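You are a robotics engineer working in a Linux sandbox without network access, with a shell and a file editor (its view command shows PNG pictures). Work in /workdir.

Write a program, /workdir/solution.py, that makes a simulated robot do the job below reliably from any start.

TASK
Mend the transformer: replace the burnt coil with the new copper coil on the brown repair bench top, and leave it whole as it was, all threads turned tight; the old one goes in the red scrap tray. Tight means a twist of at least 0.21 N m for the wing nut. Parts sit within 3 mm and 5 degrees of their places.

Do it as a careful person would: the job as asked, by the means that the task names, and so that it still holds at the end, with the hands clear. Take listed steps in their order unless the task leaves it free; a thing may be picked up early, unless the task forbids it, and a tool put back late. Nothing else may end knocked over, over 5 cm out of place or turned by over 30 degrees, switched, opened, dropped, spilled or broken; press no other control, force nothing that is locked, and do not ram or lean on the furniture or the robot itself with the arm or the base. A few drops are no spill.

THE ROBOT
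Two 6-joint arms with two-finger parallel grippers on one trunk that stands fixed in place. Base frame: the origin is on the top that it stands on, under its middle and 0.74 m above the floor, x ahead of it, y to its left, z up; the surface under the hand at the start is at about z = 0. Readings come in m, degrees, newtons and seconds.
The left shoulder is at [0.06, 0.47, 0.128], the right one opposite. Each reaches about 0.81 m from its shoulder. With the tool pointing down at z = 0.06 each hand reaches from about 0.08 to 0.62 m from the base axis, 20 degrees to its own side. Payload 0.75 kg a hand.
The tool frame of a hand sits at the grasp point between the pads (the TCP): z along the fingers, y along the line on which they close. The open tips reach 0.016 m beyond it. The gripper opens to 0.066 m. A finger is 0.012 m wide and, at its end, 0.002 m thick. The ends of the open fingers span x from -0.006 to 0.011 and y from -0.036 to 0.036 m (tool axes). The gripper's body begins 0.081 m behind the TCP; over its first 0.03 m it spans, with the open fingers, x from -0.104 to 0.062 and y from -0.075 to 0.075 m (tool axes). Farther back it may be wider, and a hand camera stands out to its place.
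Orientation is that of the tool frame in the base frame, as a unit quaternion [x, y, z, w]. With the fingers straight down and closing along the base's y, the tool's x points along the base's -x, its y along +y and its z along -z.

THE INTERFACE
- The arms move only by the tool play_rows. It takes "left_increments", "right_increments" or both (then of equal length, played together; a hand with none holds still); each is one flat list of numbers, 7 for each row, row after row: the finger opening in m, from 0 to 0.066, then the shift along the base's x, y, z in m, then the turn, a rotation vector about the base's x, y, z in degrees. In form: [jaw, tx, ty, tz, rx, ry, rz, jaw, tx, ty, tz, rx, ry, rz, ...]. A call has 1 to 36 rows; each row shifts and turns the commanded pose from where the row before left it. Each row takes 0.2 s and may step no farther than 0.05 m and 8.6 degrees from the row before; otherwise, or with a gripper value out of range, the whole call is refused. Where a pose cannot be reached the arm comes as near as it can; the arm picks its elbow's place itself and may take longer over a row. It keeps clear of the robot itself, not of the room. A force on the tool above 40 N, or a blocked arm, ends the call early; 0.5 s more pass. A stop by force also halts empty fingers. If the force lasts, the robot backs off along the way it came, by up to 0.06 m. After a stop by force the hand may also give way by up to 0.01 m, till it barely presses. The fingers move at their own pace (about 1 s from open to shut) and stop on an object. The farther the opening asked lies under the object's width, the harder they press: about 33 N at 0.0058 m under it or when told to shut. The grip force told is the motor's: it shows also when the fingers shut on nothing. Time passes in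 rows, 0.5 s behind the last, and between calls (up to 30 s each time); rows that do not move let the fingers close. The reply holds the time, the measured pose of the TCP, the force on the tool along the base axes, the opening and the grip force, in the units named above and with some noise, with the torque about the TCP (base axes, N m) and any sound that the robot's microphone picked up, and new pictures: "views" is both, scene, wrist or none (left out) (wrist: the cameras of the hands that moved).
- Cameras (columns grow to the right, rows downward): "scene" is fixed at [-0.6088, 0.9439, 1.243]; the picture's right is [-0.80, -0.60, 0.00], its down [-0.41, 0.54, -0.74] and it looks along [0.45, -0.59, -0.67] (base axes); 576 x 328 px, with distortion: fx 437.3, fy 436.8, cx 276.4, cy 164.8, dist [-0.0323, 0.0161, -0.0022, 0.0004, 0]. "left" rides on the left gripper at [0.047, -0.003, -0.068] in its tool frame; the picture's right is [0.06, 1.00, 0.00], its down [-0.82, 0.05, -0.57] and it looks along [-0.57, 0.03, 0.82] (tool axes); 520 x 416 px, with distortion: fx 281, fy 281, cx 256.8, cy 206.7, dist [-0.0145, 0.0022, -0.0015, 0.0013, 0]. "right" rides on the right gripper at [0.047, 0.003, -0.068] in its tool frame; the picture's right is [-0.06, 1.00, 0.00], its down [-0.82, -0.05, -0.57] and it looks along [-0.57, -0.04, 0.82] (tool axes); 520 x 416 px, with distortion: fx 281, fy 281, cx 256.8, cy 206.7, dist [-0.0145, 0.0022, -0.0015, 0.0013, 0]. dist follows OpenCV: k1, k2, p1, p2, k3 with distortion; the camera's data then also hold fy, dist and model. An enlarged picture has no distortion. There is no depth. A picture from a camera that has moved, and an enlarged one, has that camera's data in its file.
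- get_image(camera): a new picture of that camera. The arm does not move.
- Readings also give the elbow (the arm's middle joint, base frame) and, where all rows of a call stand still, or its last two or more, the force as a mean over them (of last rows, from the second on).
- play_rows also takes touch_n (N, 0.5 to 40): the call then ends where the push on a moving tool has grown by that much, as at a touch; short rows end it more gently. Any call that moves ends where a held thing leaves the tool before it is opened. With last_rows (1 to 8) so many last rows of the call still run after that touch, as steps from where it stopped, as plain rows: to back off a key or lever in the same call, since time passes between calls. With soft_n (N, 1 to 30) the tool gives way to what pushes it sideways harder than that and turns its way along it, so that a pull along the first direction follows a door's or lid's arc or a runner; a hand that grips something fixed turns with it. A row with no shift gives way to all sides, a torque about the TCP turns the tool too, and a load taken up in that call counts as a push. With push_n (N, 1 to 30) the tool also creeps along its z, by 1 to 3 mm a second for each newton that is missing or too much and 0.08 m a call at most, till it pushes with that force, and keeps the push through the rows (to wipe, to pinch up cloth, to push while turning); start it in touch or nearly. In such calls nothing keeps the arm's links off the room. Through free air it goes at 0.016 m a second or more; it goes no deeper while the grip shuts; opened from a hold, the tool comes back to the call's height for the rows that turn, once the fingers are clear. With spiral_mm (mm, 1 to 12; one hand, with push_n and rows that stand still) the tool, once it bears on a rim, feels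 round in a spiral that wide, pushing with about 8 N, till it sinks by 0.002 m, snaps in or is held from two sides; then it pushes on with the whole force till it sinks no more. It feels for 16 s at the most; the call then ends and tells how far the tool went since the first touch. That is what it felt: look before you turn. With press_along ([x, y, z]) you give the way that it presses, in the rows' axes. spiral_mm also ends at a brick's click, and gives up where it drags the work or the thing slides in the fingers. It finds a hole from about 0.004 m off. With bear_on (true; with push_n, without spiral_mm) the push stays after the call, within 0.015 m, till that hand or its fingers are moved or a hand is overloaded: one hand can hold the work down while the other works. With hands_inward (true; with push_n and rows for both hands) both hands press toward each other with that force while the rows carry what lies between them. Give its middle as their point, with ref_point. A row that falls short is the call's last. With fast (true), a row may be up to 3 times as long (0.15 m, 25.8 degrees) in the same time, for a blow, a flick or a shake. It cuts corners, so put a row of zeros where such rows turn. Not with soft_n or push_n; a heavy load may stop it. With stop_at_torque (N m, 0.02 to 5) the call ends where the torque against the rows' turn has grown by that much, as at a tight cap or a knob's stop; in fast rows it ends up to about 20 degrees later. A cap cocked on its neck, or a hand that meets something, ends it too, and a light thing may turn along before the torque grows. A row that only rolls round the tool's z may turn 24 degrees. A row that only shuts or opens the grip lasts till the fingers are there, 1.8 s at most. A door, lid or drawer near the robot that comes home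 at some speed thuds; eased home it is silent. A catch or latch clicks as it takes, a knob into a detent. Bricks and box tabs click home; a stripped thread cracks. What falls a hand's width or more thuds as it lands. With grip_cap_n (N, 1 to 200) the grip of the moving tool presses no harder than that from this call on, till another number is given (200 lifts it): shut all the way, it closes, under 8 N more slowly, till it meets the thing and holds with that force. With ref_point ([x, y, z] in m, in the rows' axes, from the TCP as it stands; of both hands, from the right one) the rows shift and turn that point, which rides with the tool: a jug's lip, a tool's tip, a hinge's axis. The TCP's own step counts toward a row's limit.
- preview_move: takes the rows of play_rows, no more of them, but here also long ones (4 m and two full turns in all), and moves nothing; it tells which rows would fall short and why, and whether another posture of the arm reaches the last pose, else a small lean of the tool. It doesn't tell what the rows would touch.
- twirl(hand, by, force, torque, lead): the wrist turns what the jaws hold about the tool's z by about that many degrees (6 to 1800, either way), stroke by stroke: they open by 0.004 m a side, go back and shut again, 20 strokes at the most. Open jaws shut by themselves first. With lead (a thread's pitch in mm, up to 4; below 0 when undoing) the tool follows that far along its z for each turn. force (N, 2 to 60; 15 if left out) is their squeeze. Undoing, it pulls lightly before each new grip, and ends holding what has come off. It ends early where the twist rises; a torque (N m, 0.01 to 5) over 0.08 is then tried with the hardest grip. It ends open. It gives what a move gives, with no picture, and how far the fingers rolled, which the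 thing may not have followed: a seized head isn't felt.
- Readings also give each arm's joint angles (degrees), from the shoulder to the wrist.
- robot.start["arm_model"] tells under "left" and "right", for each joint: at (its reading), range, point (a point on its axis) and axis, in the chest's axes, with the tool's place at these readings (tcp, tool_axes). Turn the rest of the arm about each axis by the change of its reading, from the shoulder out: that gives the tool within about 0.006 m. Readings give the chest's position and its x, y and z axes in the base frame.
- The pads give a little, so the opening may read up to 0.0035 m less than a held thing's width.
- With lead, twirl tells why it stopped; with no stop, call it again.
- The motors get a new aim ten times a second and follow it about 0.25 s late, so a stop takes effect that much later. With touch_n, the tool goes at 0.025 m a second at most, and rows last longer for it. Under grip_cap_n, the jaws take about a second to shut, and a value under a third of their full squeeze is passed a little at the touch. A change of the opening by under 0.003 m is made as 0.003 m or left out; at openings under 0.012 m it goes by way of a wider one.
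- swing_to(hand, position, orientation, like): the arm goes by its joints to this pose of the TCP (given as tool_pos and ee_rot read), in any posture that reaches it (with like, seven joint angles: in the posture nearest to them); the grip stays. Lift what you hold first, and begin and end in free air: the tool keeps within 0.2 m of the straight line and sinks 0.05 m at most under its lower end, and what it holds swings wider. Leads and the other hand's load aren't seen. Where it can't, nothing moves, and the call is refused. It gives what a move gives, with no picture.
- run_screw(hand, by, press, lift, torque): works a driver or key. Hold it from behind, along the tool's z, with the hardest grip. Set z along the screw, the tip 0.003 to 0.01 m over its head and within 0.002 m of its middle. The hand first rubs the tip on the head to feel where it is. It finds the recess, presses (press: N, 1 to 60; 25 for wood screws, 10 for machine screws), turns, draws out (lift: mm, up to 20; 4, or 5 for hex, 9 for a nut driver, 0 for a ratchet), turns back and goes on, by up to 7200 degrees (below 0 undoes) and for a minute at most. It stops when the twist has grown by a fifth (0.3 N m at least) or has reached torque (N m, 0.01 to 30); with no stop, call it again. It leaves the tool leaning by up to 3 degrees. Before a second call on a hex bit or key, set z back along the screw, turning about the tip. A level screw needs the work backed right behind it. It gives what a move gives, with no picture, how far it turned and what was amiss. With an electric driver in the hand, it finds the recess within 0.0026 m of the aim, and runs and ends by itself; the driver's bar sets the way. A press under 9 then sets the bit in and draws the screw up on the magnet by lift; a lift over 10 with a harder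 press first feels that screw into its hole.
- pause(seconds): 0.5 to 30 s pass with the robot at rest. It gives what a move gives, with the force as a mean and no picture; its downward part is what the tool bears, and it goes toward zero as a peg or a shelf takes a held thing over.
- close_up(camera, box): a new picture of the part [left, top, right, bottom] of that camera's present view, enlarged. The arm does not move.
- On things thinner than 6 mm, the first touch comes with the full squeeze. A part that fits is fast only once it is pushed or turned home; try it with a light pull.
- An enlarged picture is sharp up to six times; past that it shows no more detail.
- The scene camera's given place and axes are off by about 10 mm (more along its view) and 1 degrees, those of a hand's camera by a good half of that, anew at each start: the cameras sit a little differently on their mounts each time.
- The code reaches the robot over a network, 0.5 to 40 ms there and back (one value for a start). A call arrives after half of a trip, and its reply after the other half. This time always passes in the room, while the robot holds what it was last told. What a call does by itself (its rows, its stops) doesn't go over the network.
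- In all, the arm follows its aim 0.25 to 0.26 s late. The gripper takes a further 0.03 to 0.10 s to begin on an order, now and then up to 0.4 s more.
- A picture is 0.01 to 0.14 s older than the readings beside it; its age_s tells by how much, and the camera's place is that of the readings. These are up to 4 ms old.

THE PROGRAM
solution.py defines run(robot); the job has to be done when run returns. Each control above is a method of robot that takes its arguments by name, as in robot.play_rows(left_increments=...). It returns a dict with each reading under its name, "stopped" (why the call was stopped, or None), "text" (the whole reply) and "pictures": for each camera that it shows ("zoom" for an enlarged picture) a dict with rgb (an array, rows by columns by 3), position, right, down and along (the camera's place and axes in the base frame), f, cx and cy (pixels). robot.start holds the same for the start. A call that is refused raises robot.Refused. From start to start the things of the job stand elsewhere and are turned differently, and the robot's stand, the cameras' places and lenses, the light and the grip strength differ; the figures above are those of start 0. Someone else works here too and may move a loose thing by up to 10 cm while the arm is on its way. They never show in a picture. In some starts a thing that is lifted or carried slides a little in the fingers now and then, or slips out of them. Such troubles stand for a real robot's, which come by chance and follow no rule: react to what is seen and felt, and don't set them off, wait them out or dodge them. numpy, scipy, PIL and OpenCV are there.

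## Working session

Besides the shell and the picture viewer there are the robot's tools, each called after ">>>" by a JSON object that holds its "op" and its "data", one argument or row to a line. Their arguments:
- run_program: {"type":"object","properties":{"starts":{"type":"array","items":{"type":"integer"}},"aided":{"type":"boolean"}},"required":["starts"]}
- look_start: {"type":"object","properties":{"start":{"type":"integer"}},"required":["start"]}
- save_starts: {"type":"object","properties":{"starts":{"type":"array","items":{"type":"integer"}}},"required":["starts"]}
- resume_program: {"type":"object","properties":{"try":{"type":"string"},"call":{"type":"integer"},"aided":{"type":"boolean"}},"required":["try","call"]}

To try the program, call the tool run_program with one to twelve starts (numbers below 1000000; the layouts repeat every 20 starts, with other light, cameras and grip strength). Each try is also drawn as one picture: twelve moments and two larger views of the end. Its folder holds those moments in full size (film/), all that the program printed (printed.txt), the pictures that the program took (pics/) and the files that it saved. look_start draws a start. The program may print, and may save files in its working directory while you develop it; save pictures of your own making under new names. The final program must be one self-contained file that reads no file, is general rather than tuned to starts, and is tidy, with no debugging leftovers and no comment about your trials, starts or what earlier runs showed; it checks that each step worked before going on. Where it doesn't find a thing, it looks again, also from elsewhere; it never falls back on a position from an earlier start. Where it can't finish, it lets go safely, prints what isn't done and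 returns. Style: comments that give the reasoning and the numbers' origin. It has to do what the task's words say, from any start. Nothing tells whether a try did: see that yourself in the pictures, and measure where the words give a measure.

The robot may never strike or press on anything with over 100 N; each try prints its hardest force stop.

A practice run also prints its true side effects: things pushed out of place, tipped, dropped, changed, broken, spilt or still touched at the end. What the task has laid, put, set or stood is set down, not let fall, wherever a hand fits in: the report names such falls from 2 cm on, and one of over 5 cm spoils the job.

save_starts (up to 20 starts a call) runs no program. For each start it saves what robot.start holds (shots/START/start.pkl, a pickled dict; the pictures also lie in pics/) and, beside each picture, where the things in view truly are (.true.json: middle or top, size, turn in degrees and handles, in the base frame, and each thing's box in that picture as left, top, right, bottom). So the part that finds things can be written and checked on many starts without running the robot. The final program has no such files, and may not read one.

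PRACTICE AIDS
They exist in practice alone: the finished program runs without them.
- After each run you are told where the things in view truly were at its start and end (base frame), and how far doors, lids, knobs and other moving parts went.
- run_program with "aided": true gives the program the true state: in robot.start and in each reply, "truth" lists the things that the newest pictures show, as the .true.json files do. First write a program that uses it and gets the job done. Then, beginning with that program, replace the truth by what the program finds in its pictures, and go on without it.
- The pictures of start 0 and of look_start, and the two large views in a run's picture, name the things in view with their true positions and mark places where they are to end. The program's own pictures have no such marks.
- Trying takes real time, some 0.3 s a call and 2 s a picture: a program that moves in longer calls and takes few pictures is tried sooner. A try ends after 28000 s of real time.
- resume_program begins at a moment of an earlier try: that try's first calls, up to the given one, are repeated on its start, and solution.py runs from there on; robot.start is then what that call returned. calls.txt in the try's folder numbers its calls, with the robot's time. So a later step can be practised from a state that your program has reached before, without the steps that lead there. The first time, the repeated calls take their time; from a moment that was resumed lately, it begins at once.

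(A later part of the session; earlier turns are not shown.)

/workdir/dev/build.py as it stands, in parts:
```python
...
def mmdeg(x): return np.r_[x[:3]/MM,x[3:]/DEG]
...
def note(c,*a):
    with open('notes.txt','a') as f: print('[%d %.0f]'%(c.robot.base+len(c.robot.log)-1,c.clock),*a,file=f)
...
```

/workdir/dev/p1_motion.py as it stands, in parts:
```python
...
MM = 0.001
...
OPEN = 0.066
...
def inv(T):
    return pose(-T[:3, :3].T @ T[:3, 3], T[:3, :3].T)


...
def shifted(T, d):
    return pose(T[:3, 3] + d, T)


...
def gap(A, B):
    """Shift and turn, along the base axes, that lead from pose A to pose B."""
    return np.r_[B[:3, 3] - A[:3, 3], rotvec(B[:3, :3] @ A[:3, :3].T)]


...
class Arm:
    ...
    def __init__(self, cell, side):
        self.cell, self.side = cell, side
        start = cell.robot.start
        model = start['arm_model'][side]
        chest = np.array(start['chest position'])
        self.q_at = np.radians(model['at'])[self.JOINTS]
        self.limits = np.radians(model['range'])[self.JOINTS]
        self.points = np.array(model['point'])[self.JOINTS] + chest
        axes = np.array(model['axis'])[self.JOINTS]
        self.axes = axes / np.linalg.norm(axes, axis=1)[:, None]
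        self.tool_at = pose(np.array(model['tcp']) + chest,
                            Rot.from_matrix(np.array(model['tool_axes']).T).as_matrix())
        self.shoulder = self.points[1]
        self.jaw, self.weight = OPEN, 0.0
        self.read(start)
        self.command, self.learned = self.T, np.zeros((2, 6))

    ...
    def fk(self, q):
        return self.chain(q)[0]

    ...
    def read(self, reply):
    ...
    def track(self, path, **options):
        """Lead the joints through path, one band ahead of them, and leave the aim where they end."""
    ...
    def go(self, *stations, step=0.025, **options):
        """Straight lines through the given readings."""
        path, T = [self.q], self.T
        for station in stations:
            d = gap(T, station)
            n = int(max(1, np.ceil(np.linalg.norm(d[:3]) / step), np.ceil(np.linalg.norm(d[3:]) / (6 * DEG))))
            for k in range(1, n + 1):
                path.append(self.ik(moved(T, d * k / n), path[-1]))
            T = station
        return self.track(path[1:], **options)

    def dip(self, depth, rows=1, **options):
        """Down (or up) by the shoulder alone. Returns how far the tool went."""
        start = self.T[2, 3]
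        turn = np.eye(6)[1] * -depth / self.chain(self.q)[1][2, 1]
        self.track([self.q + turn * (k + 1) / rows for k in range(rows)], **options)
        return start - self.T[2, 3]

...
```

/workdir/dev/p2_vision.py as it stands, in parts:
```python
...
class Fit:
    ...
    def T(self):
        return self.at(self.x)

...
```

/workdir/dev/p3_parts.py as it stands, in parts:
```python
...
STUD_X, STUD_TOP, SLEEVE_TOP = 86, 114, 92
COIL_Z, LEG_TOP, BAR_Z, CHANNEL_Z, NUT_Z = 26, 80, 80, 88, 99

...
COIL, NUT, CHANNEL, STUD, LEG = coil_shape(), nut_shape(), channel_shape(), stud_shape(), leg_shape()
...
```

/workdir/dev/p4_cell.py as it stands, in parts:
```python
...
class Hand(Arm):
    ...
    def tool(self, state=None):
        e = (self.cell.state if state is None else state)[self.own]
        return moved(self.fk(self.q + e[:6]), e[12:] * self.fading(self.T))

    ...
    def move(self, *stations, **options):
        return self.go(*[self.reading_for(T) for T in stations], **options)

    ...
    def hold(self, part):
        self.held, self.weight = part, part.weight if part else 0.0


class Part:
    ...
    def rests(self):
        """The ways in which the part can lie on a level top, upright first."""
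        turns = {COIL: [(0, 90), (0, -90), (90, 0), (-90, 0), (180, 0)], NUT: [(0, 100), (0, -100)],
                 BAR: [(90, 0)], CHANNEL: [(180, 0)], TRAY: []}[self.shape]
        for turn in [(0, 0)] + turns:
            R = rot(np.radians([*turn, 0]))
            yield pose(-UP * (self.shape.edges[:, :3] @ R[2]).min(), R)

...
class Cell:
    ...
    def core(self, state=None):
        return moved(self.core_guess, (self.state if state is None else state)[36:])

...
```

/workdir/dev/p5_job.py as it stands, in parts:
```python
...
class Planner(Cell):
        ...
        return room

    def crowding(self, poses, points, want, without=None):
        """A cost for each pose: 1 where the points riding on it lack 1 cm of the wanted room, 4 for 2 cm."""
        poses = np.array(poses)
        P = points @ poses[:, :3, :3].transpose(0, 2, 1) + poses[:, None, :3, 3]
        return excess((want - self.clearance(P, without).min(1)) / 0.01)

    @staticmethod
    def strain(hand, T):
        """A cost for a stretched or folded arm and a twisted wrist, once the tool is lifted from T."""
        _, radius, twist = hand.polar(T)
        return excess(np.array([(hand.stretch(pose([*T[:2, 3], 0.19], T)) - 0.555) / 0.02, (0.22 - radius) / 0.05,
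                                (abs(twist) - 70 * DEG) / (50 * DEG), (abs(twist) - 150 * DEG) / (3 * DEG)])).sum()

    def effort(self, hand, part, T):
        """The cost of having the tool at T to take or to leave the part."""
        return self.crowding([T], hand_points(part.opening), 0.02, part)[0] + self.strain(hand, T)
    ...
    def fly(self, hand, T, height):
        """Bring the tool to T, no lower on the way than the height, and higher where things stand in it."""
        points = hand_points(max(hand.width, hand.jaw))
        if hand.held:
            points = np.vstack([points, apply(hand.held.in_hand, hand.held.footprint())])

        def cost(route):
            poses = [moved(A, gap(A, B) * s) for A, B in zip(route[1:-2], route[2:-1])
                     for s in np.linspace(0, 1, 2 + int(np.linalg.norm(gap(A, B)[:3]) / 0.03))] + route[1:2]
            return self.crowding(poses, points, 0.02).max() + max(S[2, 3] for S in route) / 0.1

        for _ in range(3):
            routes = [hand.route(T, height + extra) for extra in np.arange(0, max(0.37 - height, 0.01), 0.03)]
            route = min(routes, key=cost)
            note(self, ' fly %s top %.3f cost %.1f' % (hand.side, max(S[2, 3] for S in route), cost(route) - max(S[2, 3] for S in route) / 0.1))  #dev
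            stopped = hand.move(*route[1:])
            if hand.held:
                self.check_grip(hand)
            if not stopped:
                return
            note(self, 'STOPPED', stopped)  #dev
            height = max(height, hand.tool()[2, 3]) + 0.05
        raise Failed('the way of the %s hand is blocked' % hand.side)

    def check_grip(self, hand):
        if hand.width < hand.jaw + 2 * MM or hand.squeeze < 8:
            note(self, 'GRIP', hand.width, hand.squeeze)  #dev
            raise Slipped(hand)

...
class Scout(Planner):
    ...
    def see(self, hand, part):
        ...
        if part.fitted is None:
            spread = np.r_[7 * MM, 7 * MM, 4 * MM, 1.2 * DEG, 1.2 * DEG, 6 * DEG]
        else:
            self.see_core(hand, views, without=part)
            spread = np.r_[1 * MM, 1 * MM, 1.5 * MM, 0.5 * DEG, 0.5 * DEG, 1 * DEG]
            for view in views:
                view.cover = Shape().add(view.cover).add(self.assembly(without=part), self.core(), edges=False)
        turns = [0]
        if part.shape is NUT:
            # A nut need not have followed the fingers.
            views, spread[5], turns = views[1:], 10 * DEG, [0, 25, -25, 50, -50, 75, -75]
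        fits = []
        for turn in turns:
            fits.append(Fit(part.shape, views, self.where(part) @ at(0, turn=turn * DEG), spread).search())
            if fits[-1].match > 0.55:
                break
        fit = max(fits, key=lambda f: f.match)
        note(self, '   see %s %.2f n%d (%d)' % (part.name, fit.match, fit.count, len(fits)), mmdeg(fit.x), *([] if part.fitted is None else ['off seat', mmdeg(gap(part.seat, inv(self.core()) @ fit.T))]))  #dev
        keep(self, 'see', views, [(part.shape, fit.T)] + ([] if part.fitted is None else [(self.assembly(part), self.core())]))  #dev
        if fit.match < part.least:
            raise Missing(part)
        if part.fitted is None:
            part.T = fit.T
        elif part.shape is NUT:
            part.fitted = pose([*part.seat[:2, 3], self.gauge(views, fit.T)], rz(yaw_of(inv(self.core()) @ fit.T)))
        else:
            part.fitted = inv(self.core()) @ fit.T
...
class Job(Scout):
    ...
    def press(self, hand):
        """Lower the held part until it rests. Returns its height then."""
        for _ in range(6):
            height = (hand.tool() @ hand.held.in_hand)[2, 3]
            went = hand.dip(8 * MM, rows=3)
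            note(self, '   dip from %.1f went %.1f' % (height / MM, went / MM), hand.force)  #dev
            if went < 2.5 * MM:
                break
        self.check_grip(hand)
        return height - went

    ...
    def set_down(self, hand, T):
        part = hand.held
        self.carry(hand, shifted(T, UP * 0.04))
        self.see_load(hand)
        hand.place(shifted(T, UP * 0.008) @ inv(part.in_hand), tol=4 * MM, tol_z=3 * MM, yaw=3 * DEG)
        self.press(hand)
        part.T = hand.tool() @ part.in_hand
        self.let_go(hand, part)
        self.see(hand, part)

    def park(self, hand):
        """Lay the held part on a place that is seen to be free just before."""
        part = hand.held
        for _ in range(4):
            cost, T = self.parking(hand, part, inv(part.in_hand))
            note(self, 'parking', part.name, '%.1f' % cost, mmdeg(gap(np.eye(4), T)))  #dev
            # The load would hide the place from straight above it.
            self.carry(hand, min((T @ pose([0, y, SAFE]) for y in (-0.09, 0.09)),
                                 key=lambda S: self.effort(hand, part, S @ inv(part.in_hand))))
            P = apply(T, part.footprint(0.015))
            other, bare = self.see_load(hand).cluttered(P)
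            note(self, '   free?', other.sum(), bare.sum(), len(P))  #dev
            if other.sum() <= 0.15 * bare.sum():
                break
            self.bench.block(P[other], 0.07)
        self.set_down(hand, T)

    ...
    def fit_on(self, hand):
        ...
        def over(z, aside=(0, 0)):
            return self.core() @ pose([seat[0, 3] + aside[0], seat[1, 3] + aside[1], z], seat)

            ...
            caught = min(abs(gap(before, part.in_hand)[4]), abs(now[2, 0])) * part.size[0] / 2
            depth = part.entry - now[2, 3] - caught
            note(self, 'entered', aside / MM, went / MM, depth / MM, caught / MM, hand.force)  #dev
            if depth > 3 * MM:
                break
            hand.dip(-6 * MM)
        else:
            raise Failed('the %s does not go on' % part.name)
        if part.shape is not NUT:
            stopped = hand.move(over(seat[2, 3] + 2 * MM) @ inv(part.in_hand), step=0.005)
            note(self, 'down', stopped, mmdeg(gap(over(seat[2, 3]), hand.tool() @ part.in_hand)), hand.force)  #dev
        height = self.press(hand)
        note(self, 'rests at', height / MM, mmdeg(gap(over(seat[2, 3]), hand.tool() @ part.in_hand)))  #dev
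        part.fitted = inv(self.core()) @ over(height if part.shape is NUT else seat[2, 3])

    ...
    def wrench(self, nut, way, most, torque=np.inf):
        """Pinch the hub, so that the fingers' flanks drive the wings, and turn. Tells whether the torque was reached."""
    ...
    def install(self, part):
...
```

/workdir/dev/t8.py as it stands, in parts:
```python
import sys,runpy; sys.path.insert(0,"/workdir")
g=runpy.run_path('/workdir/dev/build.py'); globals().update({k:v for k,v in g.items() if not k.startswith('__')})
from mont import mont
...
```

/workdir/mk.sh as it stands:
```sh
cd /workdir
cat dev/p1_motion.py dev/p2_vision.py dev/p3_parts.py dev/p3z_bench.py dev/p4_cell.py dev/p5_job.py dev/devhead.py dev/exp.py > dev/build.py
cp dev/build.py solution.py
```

```bash
cd /workdir/runs/034_start18 && grep -nE "checkpoint|MISHAP|LOCATED|STOPPED|GRIP|wrench|spot|strangers" notes.txt | cut -c1-260; du -sh .
```

```text
7:[8 17] == checkpoint 00 call 8
39:[68 157]    spot scrap tray 0.73 n402 [235.58 183.92  -6.38   1.57   3.63  89.87] [0.71 0.81 0.74 0.61]
40:[68 157]    spot scrap tray 0.73 n393 [241.63 184.53   2.19  -1.66  -4.61  89.32] [0.72 0.78 0.72 0.65]
41:[68 157]    spot scrap tray 0.79 n396 [241.87 182.02  -6.25  -1.74   1.94  89.3 ] [0.73 0.71 0.73 0.66]
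42:[68 157]    spot scrap tray 0.73 n413 [241.92 183.67  -2.33  -2.88  -3.34  89.9 ] [0.72 0.73 0.79 0.65]
43:[68 157]    spot scrap tray 0.70 n258 [242.36 182.6   -1.17  -1.65  -1.49  89.7 ] [0.72 0.73 0.79 0.74]
44:[68 157]    spot scrap tray 0.74 n124 [240.41 188.52  -9.48   0.73   0.3   89.27] [0.88 0.72 0.71 0.8 ]
46:[68 157]    spot new coil 0.80 n155 [ -27.06 -241.74   -4.04    1.71    2.11   16.09] [0.88 0.84 0.83 0.83]
47:[68 157]    spot new coil 0.63 n153 [ -24.12 -244.75    4.25    4.46    2.52  106.76] [0.58 0.57 0.59 0.54]
49:[68 157] == checkpoint 01 call 68
59:[86 216] wrench 134 None [0.03 0.13 0.09 0.06 0.02 0.04 0.04 0.04 0.03] 0.0115
136:[170 326] == checkpoint 02 call 170
146:[188 352] wrench 135 None [0.12 0.04 0.01 0.09 0.04 0.02 0.09 0.09 0.08] 0.012
223:[280 484] == checkpoint 03 call 280
243:[308 526] == checkpoint 04 call 308
255:[324 551] GRIP 0.0198 0.1
256:[324 551] MISHAP Slipped lay_aside ['']
260:[331 566]    spot laminated bar 0.80 n331 [208.67 -90.44  79.78   0.25  -0.15 -90.53] [0.78 0.88]
261:[331 566]    spot laminated bar 0.80 n331 [208.65 -90.54  79.9   -0.2   -0.19  89.45] [0.78 0.87]
262:[331 566]    spot laminated bar 0.73 n342 [207.3  -90.48  89.32  -5.16  -7.51  89.62] [0.78 0.88]
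263:[331 566]    spot laminated bar 0.61 n265 [209.28 -49.47  78.26  -2.25   2.9   88.8 ] [0.62]
264:[331 566]    spot laminated bar 0.60 n336 [200.17 -91.75  96.76  80.06  79.58  60.58] [0.5  0.68]
265:[331 566] LOCATED laminated bar True [208.67 -90.44  79.78   0.25  -0.15 -90.53] was [ 189.44 -141.59  145.59    2.36    1.55  -89.83]
284:[358 614] == checkpoint 05 call 358
303:[389 662] == checkpoint 06 call 389
324:[422 712] == checkpoint 07 call 422
351:[466 765] == checkpoint 08 call 466
374:[504 818] == checkpoint 09 call 504
393:[528 852] == checkpoint 10 call 528
477:[636 999] == checkpoint 11 call 636
486:[681 1049] wrench -222 None [0.08 0.05 0.07 0.09 0.09 0.09 0.09 0.05 0.07 0.1  0.07 0.09 0.08 0.13 0.09 0.06 0.1  0.08 0.08 0.1  0.09 0.02 0.06 0.07 0.11 0.03 0.08 0.07 0.05 0.03 0.1  0.1  0.08 0.07 0.06 0.04 0.04] 0.0113
495:[714 1087] wrench -117 None [0.13 0.08 0.04 0.08 0.08 0.1  0.08 0.06 0.1  0.1  0.1  0.08 0.04 0.08 0.08 0.07 0.06 0.28 0.39 0.41 0.41 0.44 0.51] 0.0133
496:[716 1089] == checkpoint 12 call 716
506:[755 1138] wrench -173 None [0.02 0.05 0.08 0.05 0.12 0.03 0.08 0.07 0.06 0.02 0.09 0.08 0.07 0.05 0.06 0.05 0.06 0.08 0.03 0.08 0.04 0.06 0.04 0.09 0.08 0.07 0.08 0.05 0.06] 0.012
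515:[795 1184] wrench -185 None [0.04 0.08 0.09 0.11 0.13 0.05 0.09 0.07 0.05 0.03 0.03 0.02 0.11 0.08 0.05 0.04 0.05 0.08 0.08 0.05 0.03 0.02 0.05 0.05 0.06 0.06 0.04 0.04 0.04 0.07 0.05] 0.0113
524:[840 1236] wrench -204 None [0.08 0.08 0.02 0.07 0.06 0.07 0.06 0.08 0.07 0.07 0.01 0.1  0.05 0.02 0.1  0.04 0.05 0.06 0.05 0.08 0.06 0.04 0.03 0.04 0.09 0.03 0.05 0.07 0.04 0.07 0.09 0.07 0.08 0.08] 0.0115
533:[887 1291] wrench -203 None [0.1  0.06 0.03 0.07 0.15 0.13 0.06 0.09 0.05 0.02 0.07 0.05 0.12 0.06 0.05 0.07 0.06 0.05 0.06 0.09 0.04 0.06 0.06 0.07 0.04 0.07 0.06 0.1  0.07 0.07 0.08 0.09 0.06 0.08] 0.0115
536:    c.persist(*step); c.step+=1; checkpoint(c,'%02d'%k)
110M	.
```

View /workdir/runs/034_start18/film.png

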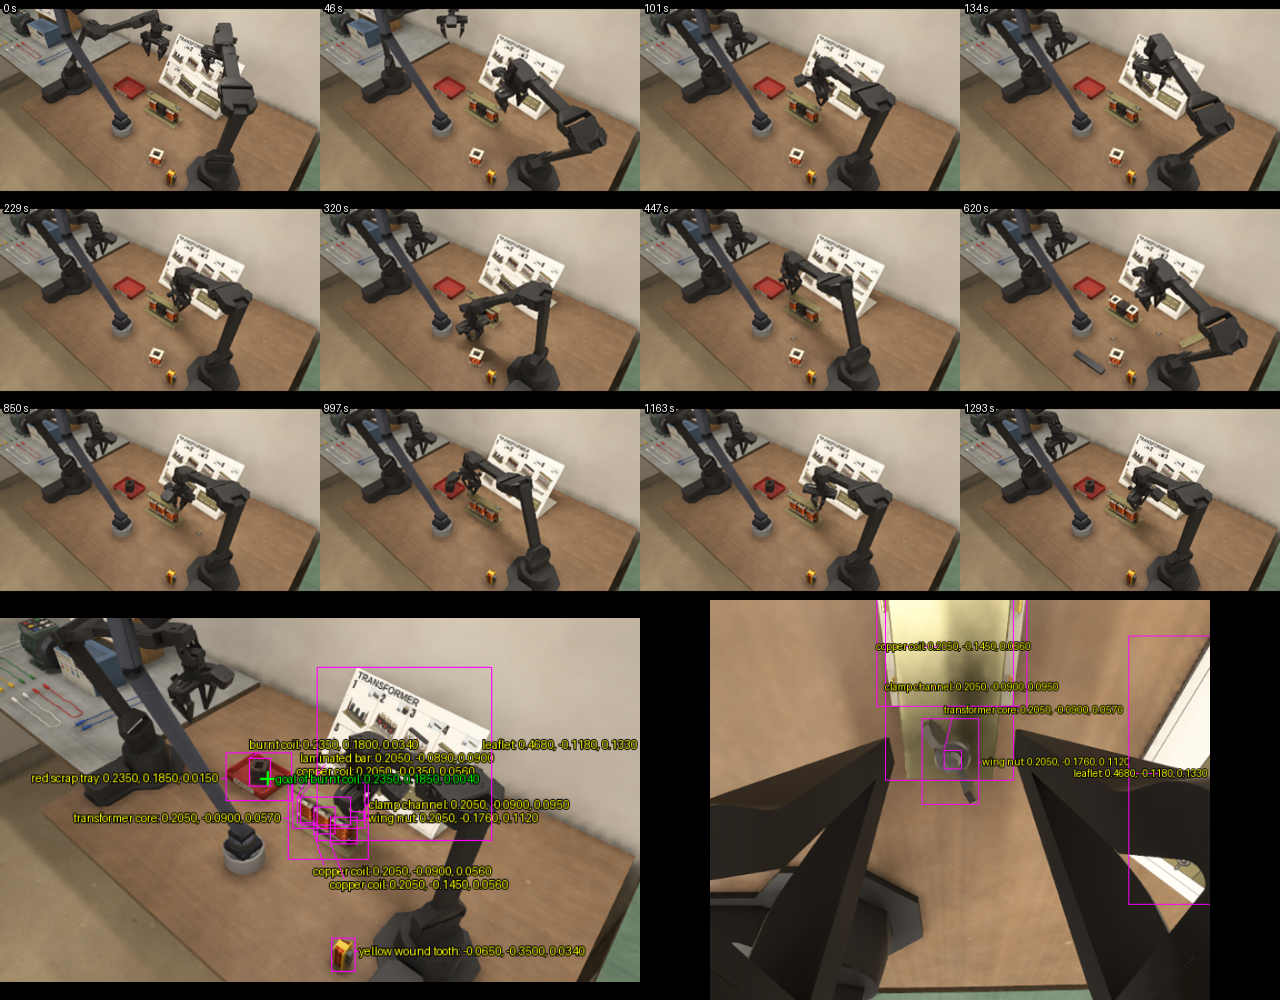

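```bash
cd /workdir/runs/034_start18 && sed -n '244,266p;374,400p;470,533p' notes.txt | cut -c1-200
```

```text
[308 526] plan laminated bar 5.9 right twist 21 lean 0 [22.6, 5.9]
[308 526]  fly right top 0.225 cost 0.0
[312 537]    core 0.70 n760 [ 0.05  0.06  1.02  0.01 -0.16  0.17]
[312 537]    see laminated bar 0.88 n450 (1) [-0.    0.72 -1.13  0.11  0.07  0.03] off seat [-0.72  0.   -1.13 -0.07  0.11  0.03]
[315 539]    core 0.77 n709 [-0.25 -0.36 -0.35  0.19  0.09  0.02]
[315 539]    see laminated bar 0.89 n468 (1) [-0.08  0.01  0.5  -0.29 -0.09 -0.08] off seat [-0.73 -0.08 -0.63  0.02 -0.18 -0.04]
[319 545] gripped laminated bar 2 0.0278 23.8 [-0.42 -0.54 -0.02 -0.27  0.19 -0.14]
[320 547] lifted None [ 0.99  1.37 28.37  0.27 -0.09 -0.05] F [ 0.6  0.3 -7.1]
[322 547]    load 0.87 n497 [-0.02 -0.32  0.09  0.26 -0.11  0.09] in hand [-0.17 -0.05 -0.12  0.11  0.53 -0.09]
[322 547] parking laminated bar 2.0 [-100.69 -125.6     0.      0.      0.     10.  ]
[322 547]  fly right top 0.156 cost 0.0
[324 551] GRIP 0.0198 0.1
[324 551] MISHAP Slipped lay_aside ['']
[325 551]  fly right top 0.180 cost 0.0
[327 553]  fly right top 0.180 cost 0.0
[329 558]  fly right top 0.182 cost 0.0
[331 566]    spot laminated bar 0.80 n331 [208.67 -90.44  79.78   0.25  -0.15 -90.53] [0.78 0.88]
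[331 566]    spot laminated bar 0.80 n331 [208.65 -90.54  79.9   -0.2   -0.19  89.45] [0.78 0.87]
[331 566]    spot laminated bar 0.73 n342 [207.3  -90.48  89.32  -5.16  -7.51  89.62] [0.78 0.88]
[331 566]    spot laminated bar 0.61 n265 [209.28 -49.47  78.26  -2.25   2.9   88.8 ] [0.62]
[331 566]    spot laminated bar 0.60 n336 [200.17 -91.75  96.76  80.06  79.58  60.58] [0.5  0.68]
[331 566] LOCATED laminated bar True [208.67 -90.44  79.78   0.25  -0.15 -90.53] was [ 189.44 -141.59  145.59    2.36    1.55  -89.83]
[331 566] plan laminated bar 5.9 right twist 21 lean 0 [22.5, 5.9]
[504 818] == checkpoint 09 call 504
[504 818] plan wing nut 2.1 right twist -25 lean 0 [101.2, 2.1]
[504 818]  fly right top 0.165 cost 0.0
[507 823]    see wing nut 0.65 n324 (1) [-1.36 -0.41 -0.86 -0.02  0.18 -0.31]
[511 826]    see wing nut 0.62 n354 (1) [-0.24  0.04  0.15 -0.2   0.11  0.04]
[514 831] gripped wing nut 1 0.0315 28.7 [ 0.34 -0.65 -0.05  0.12 -0.15  0.48]
[515 834] lifted None [ 0.23 -0.11 30.21 -0.07 -0.04  0.3 ] F [-1.8  4.2  0. ]
[517 834]    load 0.56 n494 [-0.09 -0.31  0.05 -0.41  0.27  0.05] in hand [-0.23  0.05 -0.09 -0.08 -0.65 -0.05]
[517 834]  fly right top 0.155 cost 0.0
[520 841]    load 0.69 n495 [ 0.08  0.02  0.22 -0.19  0.3   0.11] in hand [-0.09  0.05 -0.31 -0.19 -0.35 -0.11]
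[520 841]    core 0.72 n384 [ 1.04 -0.25 -0.79  0.13  0.41 -0.04]
[524 844]    load 0.68 n495 [-0.01  0.03 -0.04 -0.17 -0.08  0.1 ] in hand [-0.11  0.07 -0.27 -0.17 -0.43 -0.11]
[524 844]    core 0.73 n350 [ 0.07  0.29  0.28  0.05  0.11 -0.03]
[524 844] align 1 [-0.15  0.06 -0.08 -0.68  0.41  0.53]
[525 847] entered [0. 0.] 12.311507855539027 8.906028287642211 0.0 [-1.  -0.8 -5.6]
[526 849]    dip from 103.8 went 3.8 [-2.8 -6.4  1.5]
[527 850]    dip from 100.0 went 4.0 [-0.2 -3.7  3.6]
[528 852]    dip from 95.9 went -0.0 [-4.2 -7.2  9.5]
[528 852] rests at 95.90223555527207 [-1.24 -0.32 -1.78 -2.31  1.4  -0.02]
[528 852] == checkpoint 10 call 528
[528 852] plan wing nut 2.2 right twist 0 lean 0 [189.2, 2.2]
[528 852]  fly right top 0.165 cost 0.0
[531 860]    see wing nut 0.64 n324 (1) [-0.14 -0.   -0.86 -0.22  0.26 -0.14]
[535 864]    see wing nut 0.60 n349 (1) [-0.23  0.08  0.22 -0.16  0.13 -0.02]
[538 869] gripped wing nut 1 0.0315 29.8 [ 0.59  0.55 -0.13  0.08 -0.43  0.03]
[539 871] lifted None [-0.29 -0.3  30.46  0.03 -0.01  0.07] F [-0.1 -0.3 -1.6]
[541 871]    load 0.66 n493 [ 0.11  0.07  0.26  0.24  0.09 -0.02] in hand [ 0.71  0.08 -0.38 -0.23 -0.23  0.02]
[629 990]    gauge 0.59 n24 0.40
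[631 993]    met 1.8 1
[632 995] stroke -108 None w 0.0315 F [-0.4 -0.7 -0.3] T 0.02 [-0.08 -0.15  0.92 -0.77  0.56 -0.06]
[635 997]    core 0.69 n328 [ 0.14 -0.11  0.17 -0.07  0.12  0.1 ]
[635 997]    see wing nut 0.60 n282 (1) [-0.67  0.32 -1.35  0.43  0.15  0.01] off seat [  -0.32   -0.66   -1.25   -0.55    0.09 -125.46]
[635 997]    gauge 0.59 n24 -0.08
[636 999]    met 73.9 0
[636 999] == checkpoint 11 call 636
[638 999]    core 0.65 n335 [-0.34  0.03 -0.02 -0.1  -0.19 -0.5 ]
[638 999]    see wing nut 0.66 n321 (1) [-0.3  -0.21 -0.65  0.57 -0.29  0.32] off seat [   0.21   -0.3    -0.72   -0.46    0.64 -125.13]
[638 999]    gauge 0.64 n24 0.10
[639 1002]    met -180.1 0
[641 1002]    core 0.70 n260 [-0.27 -0.17  1.33 -0.25 -0.47 -0.77]
[641 1002]    see wing nut 0.61 n318 (1) [ 0.49  0.7  -1.76 -0.23  0.44  0.87] off seat [  -0.69    0.5    -1.66    0.01   -0.61 -124.27]
[641 1002]    gauge 0.68 n24 0.18
[643 1005]    met 89.2 0
[681 1049] wrench -222 None [0.08 0.05 0.07 0.09 0.09 0.09 0.09 0.05 0.07 0.1  0.07 0.09 0.08 0.13 0.09 0.06 0.1  0.08 0.08 0.1  0.09 0.02 0.06 0.07 0.11 0.03 0.08 0.07 0.05 0.03 0.1  0.1  0.08 0.07 0
[685 1051]    core 0.66 n580 [-0.16  0.34 -0.6   0.1  -0.08  0.14]
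[685 1051]    see wing nut 0.54 n299 (7) [  0.11  -0.44  -0.68  -0.24  -0.3  -21.34] off seat [ 0.44  0.11 -1.06  0.24 -0.3  37.53]
[685 1051]    gauge 0.69 n24 -0.40
[686 1056]    met 293.4 0
[688 1056]    core 0.68 n377 [-0.02  0.07 -0.78 -0.24 -0.09  0.09]
[688 1056]    see wing nut 0.64 n322 (1) [-0.23  0.03  0.05  0.47 -0.46 -0.08] off seat [-0.03 -0.23 -0.36  0.6   0.3  37.45]
[688 1056]    gauge 0.66 n24 -0.43
[690 1060]    met -89.6 1
[714 1087] wrench -117 None [0.13 0.08 0.04 0.08 0.08 0.1  0.08 0.06 0.1  0.1  0.1  0.08 0.04 0.08 0.08 0.07 0.06 0.28 0.39 0.41 0.41 0.44 0.51] 0.0133
[716 1089] == checkpoint 12 call 716
[716 1089]  fly right top 0.155 cost 0.0
[719 1097]    core 0.64 n469 [-0.08  0.01  0.19  0.03  0.08  0.16]
[719 1097]    see wing nut 0.62 n355 (1) [-0.46  0.15  8.52 -0.48 -0.85 -1.7 ] off seat [ -0.18  -0.5    5.42  -0.74  -1.32 178.29]
[719 1097]    gauge 0.52 n24 5.77
[721 1100]    met -1.7 0
[723 1100]    core 0.70 n382 [ 0.03 -0.01  0.93 -0.02  0.24 -0.12]
[723 1100]    see wing nut 0.67 n366 (1) [-0.4   0.16 -0.98 -0.53 -1.21  0.22] off seat [ -0.16  -0.39   4.79  -0.8   -1.89 178.51]
[723 1100]    gauge 0.65 n24 5.87
[725 1103]    met -89.9 1
[755 1138] wrench -173 None [0.02 0.05 0.08 0.05 0.12 0.03 0.08 0.07 0.06 0.02 0.09 0.08 0.07 0.05 0.06 0.05 0.06 0.08 0.03 0.08 0.04 0.06 0.04 0.09 0.08 0.07 0.08 0.05 0.06] 0.012
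[759 1140]    core 0.81 n300 [-0.29  0.23  0.52  0.18 -0.26  0.12]
[759 1140]    see wing nut 0.50 n327 (7) [ 0.01 -0.5  -0.93 -0.05 -0.16 34.14] off seat [ 0.5   0.01  4.52  0.12 -0.2   9.17]
[759 1140]    gauge 0.62 n24 5.41
[760 1145]    met 274.5 0
[762 1145]    core 0.70 n361 [ 0.44  0.08  0.86  0.08  0.35 -0.45]
[762 1145]    see wing nut 0.68 n366 (1) [-0.58 -0.08 -1.33 -0.07 -0.93  0.04] off seat [ 0.08 -0.57  4.08  0.92 -0.14  9.21]
[762 1145]    gauge 0.62 n24 5.40
[763 1147]    met -90.1 0
[795 1184] wrench -185 None [0.04 0.08 0.09 0.11 0.13 0.05 0.09 0.07 0.05 0.03 0.03 0.02 0.11 0.08 0.05 0.04 0.05 0.08 0.08 0.05 0.03 0.02 0.05 0.05 0.06 0.06 0.04 0.04 0.04 0.07 0.05] 0.0113
[799 1186]    core 0.81 n355 [-0.37  0.14  0.48 -0.07 -0.03  0.21]
[799 1186]    see wing nut 0.52 n341 (7) [ -0.    -0.7   -1.28   0.18  -0.4  -22.87] off seat [   0.7     0.      3.67   -0.11    0.73 -154.  ]
[799 1186]    gauge 0.57 n24 5.16
[801 1192]    met 292.6 1
[803 1192]    core 0.71 n308 [ 0.1   0.02  0.13  0.28 -0.14 -0.32]
[803 1192]    see wing nut 0.67 n365 (1) [-0.47 -0.23 -1.17 -0.02 -0.53  0.41] off seat [   0.23   -0.46    3.99    0.19    0.7  -153.58]
[803 1192]    gauge 0.68 n24 5.17
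[805 1196]    met -89.6 1
[840 1236] wrench -204 None [0.08 0.08 0.02 0.07 0.06 0.07 0.06 0.08 0.07 0.07 0.01 0.1  0.05 0.02 0.1  0.04 0.05 0.06 0.05 0.08 0.06 0.04 0.03 0.04 0.09 0.03 0.05 0.07 0.04 0.07 0.09 0.07 0.08 0.08] 
[844 1238]    core 0.75 n302 [-0.09 -0.05  0.28  0.05  0.13  0.11]
[844 1238]    see wing nut 0.52 n341 (7) [  0.02  -0.52  -1.13   0.25  -0.41 -45.28] off seat [ 0.52  0.03  3.53  0.68  0.07 27.62]
[844 1238]    gauge 0.61 n24 4.64
[846 1245]    met 295.5 1
[848 1245]    core 0.72 n305 [-0.15  0.1   0.1   0.17 -0.31 -0.07]
[848 1245]    see wing nut 0.67 n363 (1) [-0.46 -0.22 -1.05 -0.05 -0.38  0.17] off seat [ 0.22 -0.46  3.58  0.36 -0.15 27.79]
[848 1245]    gauge 0.68 n24 4.67
[852 1251]    met -89.6 3
[887 1291] wrench -203 None [0.1  0.06 0.03 0.07 0.15 0.13 0.06 0.09 0.05 0.02 0.07 0.05 0.12 0.06 0.05 0.07 0.06 0.05 0.06 0.09 0.04 0.06 0.06 0.07 0.04 0.07 0.06 0.1  0.07 0.07 0.08 0.09 0.06 0.08] 
```

```bash
cd /workdir/runs && for d in 032_start* 033_start{2,4,5,10,12} 034_start*; do echo == $d; awk '/checkpoint 09/{f=1} f' $d/notes.txt | grep -E "entered|dip from|rests|gauge|checkpoint 1[01]" | awk '/entered/{g=0} /gauge/{g++; if(g>2)next} {print}' | sed -E 's/^\[[0-9 ]+\] +//; s/([0-9]\.[0-9])[0-9]+/\1/g' | tr '\n' '|' | cut -c1-900; echo; done
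```

```text
== 032_start0
entered [0. 0.] 12.7 8.1 0.0 [-0.9 -0.8 -4.5]|dip from 105.1 went 2.2 [-2.8 -5.2  2.7]|rests at 102.9 [-1.2 -0.3  4.7  -2.3  1.2  0.4 ]|gauge 0.7 n24 5.3|gauge 0.7 n24 4.9|== checkpoint 10 call 595|entered [0. 0.] 11.9 9.6 0.0 [ 1.5 -4.8 -0.3]|dip from 103.5 went 0.2 [-1.6  7.3  0.1]|rests at 103.2 [ 0.6 -0.2  5.1  1.1   0.4  0.3]|gauge 0.6 n24 5.4|gauge 0.6 n24 5.0|== checkpoint 11 call 683|

== 032_start1
entered [0. 0.] 5.8 2.1 0.0 [-4.3 -6.2 -1.9]|entered [0. 0.] 11.3 8.8 0.0 [-1.2 -2.4 -3.4]|dip from 104.7 went 1.6 [-2.3 -4.8  3.3]|rests at 103.1 [-1.5 -0.3  4.5 -2.2  1.9  0.0]|gauge 0.7 n24 5.3|gauge 0.5 n24 4.9|== checkpoint 10 call 603|entered [0. 0.] 12.4 9.0 0.0 [ 2.6 -5.5 -1.8]|dip from 104.3 went 0.1 [0.3 0.2 7.6]|rests at 104.2 [0.2 0.0 5.8 1.0 0.7 0.1]|gauge 0.5 n24 5.5|gauge 0.4 n24 5.0|== checkpoint 11 call 696|

== 033_start2
entered [0. 0.] 10.4 7.7 0.0 [0.4 0.5 0.2]|dip from 105.7 went 1.7 [-1.3 -6.8  4.4]|rests at 104.0 [-1.1  0.2   5.5 -0.3 -0.4  0.8]|gauge 0.6 n24 5.3|gauge 0.5 n24 4.9|== checkpoint 10 call 598|entered [0. 0.] 11.0 7.7 0.0 [-0.4  2.4 -3.9]|dip from 105.6 went 0.7 [ 1.1 -6.1 11.9]|rests at 104.9 [ 0.7 -0.2  6.5  1.1  0.1  0.1]|gauge 0.6 n24 5.4|gauge 0.5 n24 4.9|== checkpoint 11 call 693|

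== 033_start4
entered [0. 0.] 11.2 8.8 0.0 [ 0.7 -1.9 -3.1]|dip from 105.1 went 1.0 [-1.9 -1.6 12. ]|rests at 104.0 [-0.9 -0.9  5.1  -2.5 -0.0  0.4]|gauge 0.7 n24 5.4|gauge 0.6 n24 4.9|== checkpoint 10 call 591|entered [0. 0.] 12.5 9.4 0.0 [-0.1  1.5 -2.1]|dip from 104.5 went 0.0 [-0.4  6.  10.6]|rests at 104.5 [-0.7 -0.0  5.5 -0.8  0.0  0.0]|gauge 0.7 n24 5.4|gauge 0.5 n24 4.9|== checkpoint 11 call 691|

== 033_start5
entered [0. 0.] 13.1 9.0 0.0 [-0.3 -2.4 -4. ]|dip from 104.6 went 0.8 [-1.8 -8.6  2.5]|rests at 103.7 [-0.9 -0.5  5.1 -2.7  0.9  0.2]|gauge 0.7 n24 5.4|gauge 0.5 n24 4.9|== checkpoint 10 call 563|entered [0. 0.] 12.7 9.1 0.0 [ 2.5 -2.5 -3.9]|dip from 104.4 went 0.3 [0.  2.1 9.4]|rests at 104.1 [ 0.3  0.1   5.5  1.4  1.2  -0.3]|gauge 0.6 n24 5.5|gauge 0.4 n24 5.0|== checkpoint 11 call 662|

== 033_start10
entered [0. 0.] 12.6 8.1 0.0 [ 0.   1.5 -0.6]|dip from 105.2 went 1.7 [-1.9 -6.3  6.6]|rests at 103.4 [-1.2 -0.4  5.2 -3.6   0.9  0.0]|gauge 0.7 n24 5.3|gauge 0.5 n24 4.9|== checkpoint 10 call 592|entered [0. 0.] 11.8 8.3 0.0 [ 0.5 -0.6 -1.6]|dip from 105.4 went 1.0 [-3.7 13.5 -0.2]|rests at 104.3 [0.8 0.2 5.6 1.1 0.3 0.1]|gauge 0.5 n24 5.4|gauge 0.4 n24 5.0|== checkpoint 11 call 678|

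== 033_start12
entered [0. 0.] 12.9 9.7 0.0 [-3.2 -7.  -2.9]|dip from 103.7 went 0.0 [-3.8 -8.4 -0.6]|rests at 103.7 [-1.0 -0.3  5.2 -1.7  0.4 -0.1]|gauge 0.6 n24 5.4|gauge 0.5 n24 4.9|== checkpoint 10 call 589|entered [0. 0.] 11.5 8.2 0.0 [ 0.4  0.5 -0.8]|dip from 105.1 went 0.8 [-3.3  7.1  2.5]|rests at 104.2 [0.0 0.2 5.9 1.7 1.2  0.1]|gauge 0.5 n24 5.4|gauge 0.4 n24 5.0|== checkpoint 11 call 697|

== 034_start18
entered [0. 0.] 12.3 8.9 0.0 [-1.  -0.8 -5.6]|dip from 103.8 went 3.8 [-2.8 -6.4  1.5]|dip from 100.0 went 4.0 [-0.2 -3.7  3.6]|dip from 95.9 went -0.0 [-4.2 -7.2  9.5]|rests at 95.9 [-1.2 -0.3 -1.7 -2.3  1.4  -0.0]|== checkpoint 10 call 528|entered [0. 0.] 5.3 1.2 0.0 [-2.8 -9.1 -2.1]|entered [0. 0.] 13.8 9.2 0.0 [-1.6 -4.8 -6.6]|dip from 103.9 went 0.0 [1.4 2.3 7.3]|rests at 103.8 [-0.9  -0.1  5.7 -1.5  0.4 -0.1]|gauge 0.6 n24 5.3|gauge 0.6 n24 4.9|== checkpoint 11 call 636|

== 034_start19
entered [0. 0.] 11.0 7.1 0.0 [-0.1 -4.4 -3.8]|dip from 106.4 went 2.2 [-0.4 -7.1  2.6]|rests at 104.2 [-0.9 -0.5  5.6 -3.2   0.4  0.0]|gauge 0.7 n24 5.4|gauge 0.6 n24 4.9|== checkpoint 10 call 570|entered [0. 0.] 12.2 8.6 0.0 [ 0.9 -0.4 -2.9]|dip from 105.1 went -0.0 [1.  4.5 1.3]|rests at 105.0 [ 0.5   0.7  6.3  3.2 -0.2  0.9]|gauge 0.6 n24 5.4|gauge 0.5 n24 5.0|== checkpoint 11 call 670|
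```

```bash
cd /workdir && cat > dev/ed.py <<'E'
P={k:'/workdir/dev/'+v for k,v in dict(p1='p1_motion.py',p2='p2_vision.py',p3='p3_parts.py',pz='p3z_bench.py',p4='p4_cell.py',p5='p5_job.py').items()}
def sub(k,a,b,n=1):
    s=open(P[k]).read(); assert s.count(a)==n,(k,a,s.count(a))
    open(P[k],'w').write(s.replace(a,b))
def between(k,a,b,new):
    s=open(P[k]).read(); i=s.index(a); j=s.index(b,i) if b else len(s)
    open(P[k],'w').write(s[:i]+new+s[j:])
E
cd dev && python3 - <<'E'
from ed import *
sub('p3',"COIL_Z, LEG_TOP, BAR_Z, CHANNEL_Z, NUT_Z = 26, 80, 80, 88, 99","COIL_Z, LEG_TOP, BAR_Z, CHANNEL_Z, NUT_Z, THREAD_TOP = 26, 80, 80, 88, 99, 105")
between('p5',"        if part.shape is not NUT:\n            stopped = hand.move(over(seat","    @staticmethod\n    def seated",'''        if part.shape is NUT:
            hand.dip(max(now[2, 3] - (THREAD_TOP - 1.5) * MM, 0.5 * MM), rows=2)
            part.fitted = inv(self.core()) @ over(THREAD_TOP * MM)
        else:
            stopped = hand.move(over(seat[2, 3] + 2 * MM) @ inv(part.in_hand), step=0.005)
            note(self, 'down', stopped, mmdeg(gap(over(seat[2, 3]), hand.tool() @ part.in_hand)), hand.force)  #dev
            self.press(hand)
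            part.fitted = seat
        note(self, 'rests', mmdeg(gap(over(seat[2, 3]), hand.tool() @ part.in_hand)))  #dev

''')
sub('p5','''        """Lower the held part until it rests. Returns its height then."""''','''        """Lower the held part until it rests."""''')
sub('p5','''            height = (hand.tool() @ hand.held.in_hand)[2, 3]
''','''            height = (hand.tool() @ hand.held.in_hand)[2, 3]  #dev
''')
sub('p5','''        self.check_grip(hand)
        return height - went
''','''        self.check_grip(hand)
''')
sub('p5','''        for _ in range(4):
            if self.wrench(nut, -1, 2 * np.pi, torque):
                return
''','''        for _ in range(5):
            if nut.fitted is None or nut.fitted[2, 3] > nut.seat[2, 3] + 0.8 * MM:
                self.install(nut)
            if self.wrench(nut, -1, 2 * np.pi, torque) and nut.fitted[2, 3] < nut.seat[2, 3] + 0.8 * MM:
                return
''')
sub('p1','''        return self.track(path[1:], **options)
''','''        stopped = self.track(path[1:], **options)
        # What slips out is missed half a second late: two or three rows back.
        here = np.argmin(np.abs(np.array(path) - self.q).max(1))
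        self.lately = self.fk(path[max(here - 2, 0)])[:3, 3] - self.T[:3, 3] if stopped else np.zeros(3)
        return stopped
''')
sub('p1','''        self.jaw, self.weight = OPEN, 0.0
''','''        self.jaw, self.weight, self.lately = OPEN, 0.0, np.zeros(3)
''')
sub('p5',"        T = hand.tool() @ part.in_hand\n        hand.hold(None)\n","        T = shifted(hand.tool() @ part.in_hand, hand.lately)\n        hand.hold(None)\n")
E
sh ../mk.sh; sed -n '/def locate/,/def see_core/p' p5_job.py
```

```text
    def locate(self, part, near):
        """Find a part again: where it was, where something new lies round there, and then all over the bench."""
        part.T = part.fitted = None
        place = near[:3, 3] * [1, 1, 0] + UP * (part.seat[2, 3] if part.shape is NUT and self.above_core(near[:3, 3]) else 0)
        T, views = self.search(part, place)
        for hand in [None, *sorted(self.hands, key=lambda hand: hand.polar(near)[1])]:
            if T is None and hand:
                views = list(self.scan(hand))
                T = self.spot(part, views, lambda view: hunt(part.shape, view, keep=3)) if part.shape is not NUT else None
            if T is None:
                places = sorted(self.strangers(views), key=lambda p: np.linalg.norm(p - place))[:3]
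                note(self, 'strangers', [p.round(3).tolist() for p in places])  #dev
                T = next((T for T, _ in (self.search(part, p) for p in places) if T is not None), None)
        if T is None:
            raise Failed('the %s is nowhere to be seen' % part.name)
        part.T = T if T[:3, 0] @ near[:3, 0] > 0 else T @ HALF_TURN
        if part.seat is not None:
            off = inv(self.core() @ part.seat) @ part.T
            if np.hypot(*off[:2, 3]) < 4 * MM and off[2, 2] > np.cos(10 * DEG):
                part.fitted, part.T = part.seat @ off, None
        note(self, 'LOCATED', part.name, part.fitted is not None, mmdeg(gap(np.eye(4), self.where(part))), 'was', mmdeg(gap(np.eye(4), near)))  #dev

    def see_core(self, hand, views, without=None):
```

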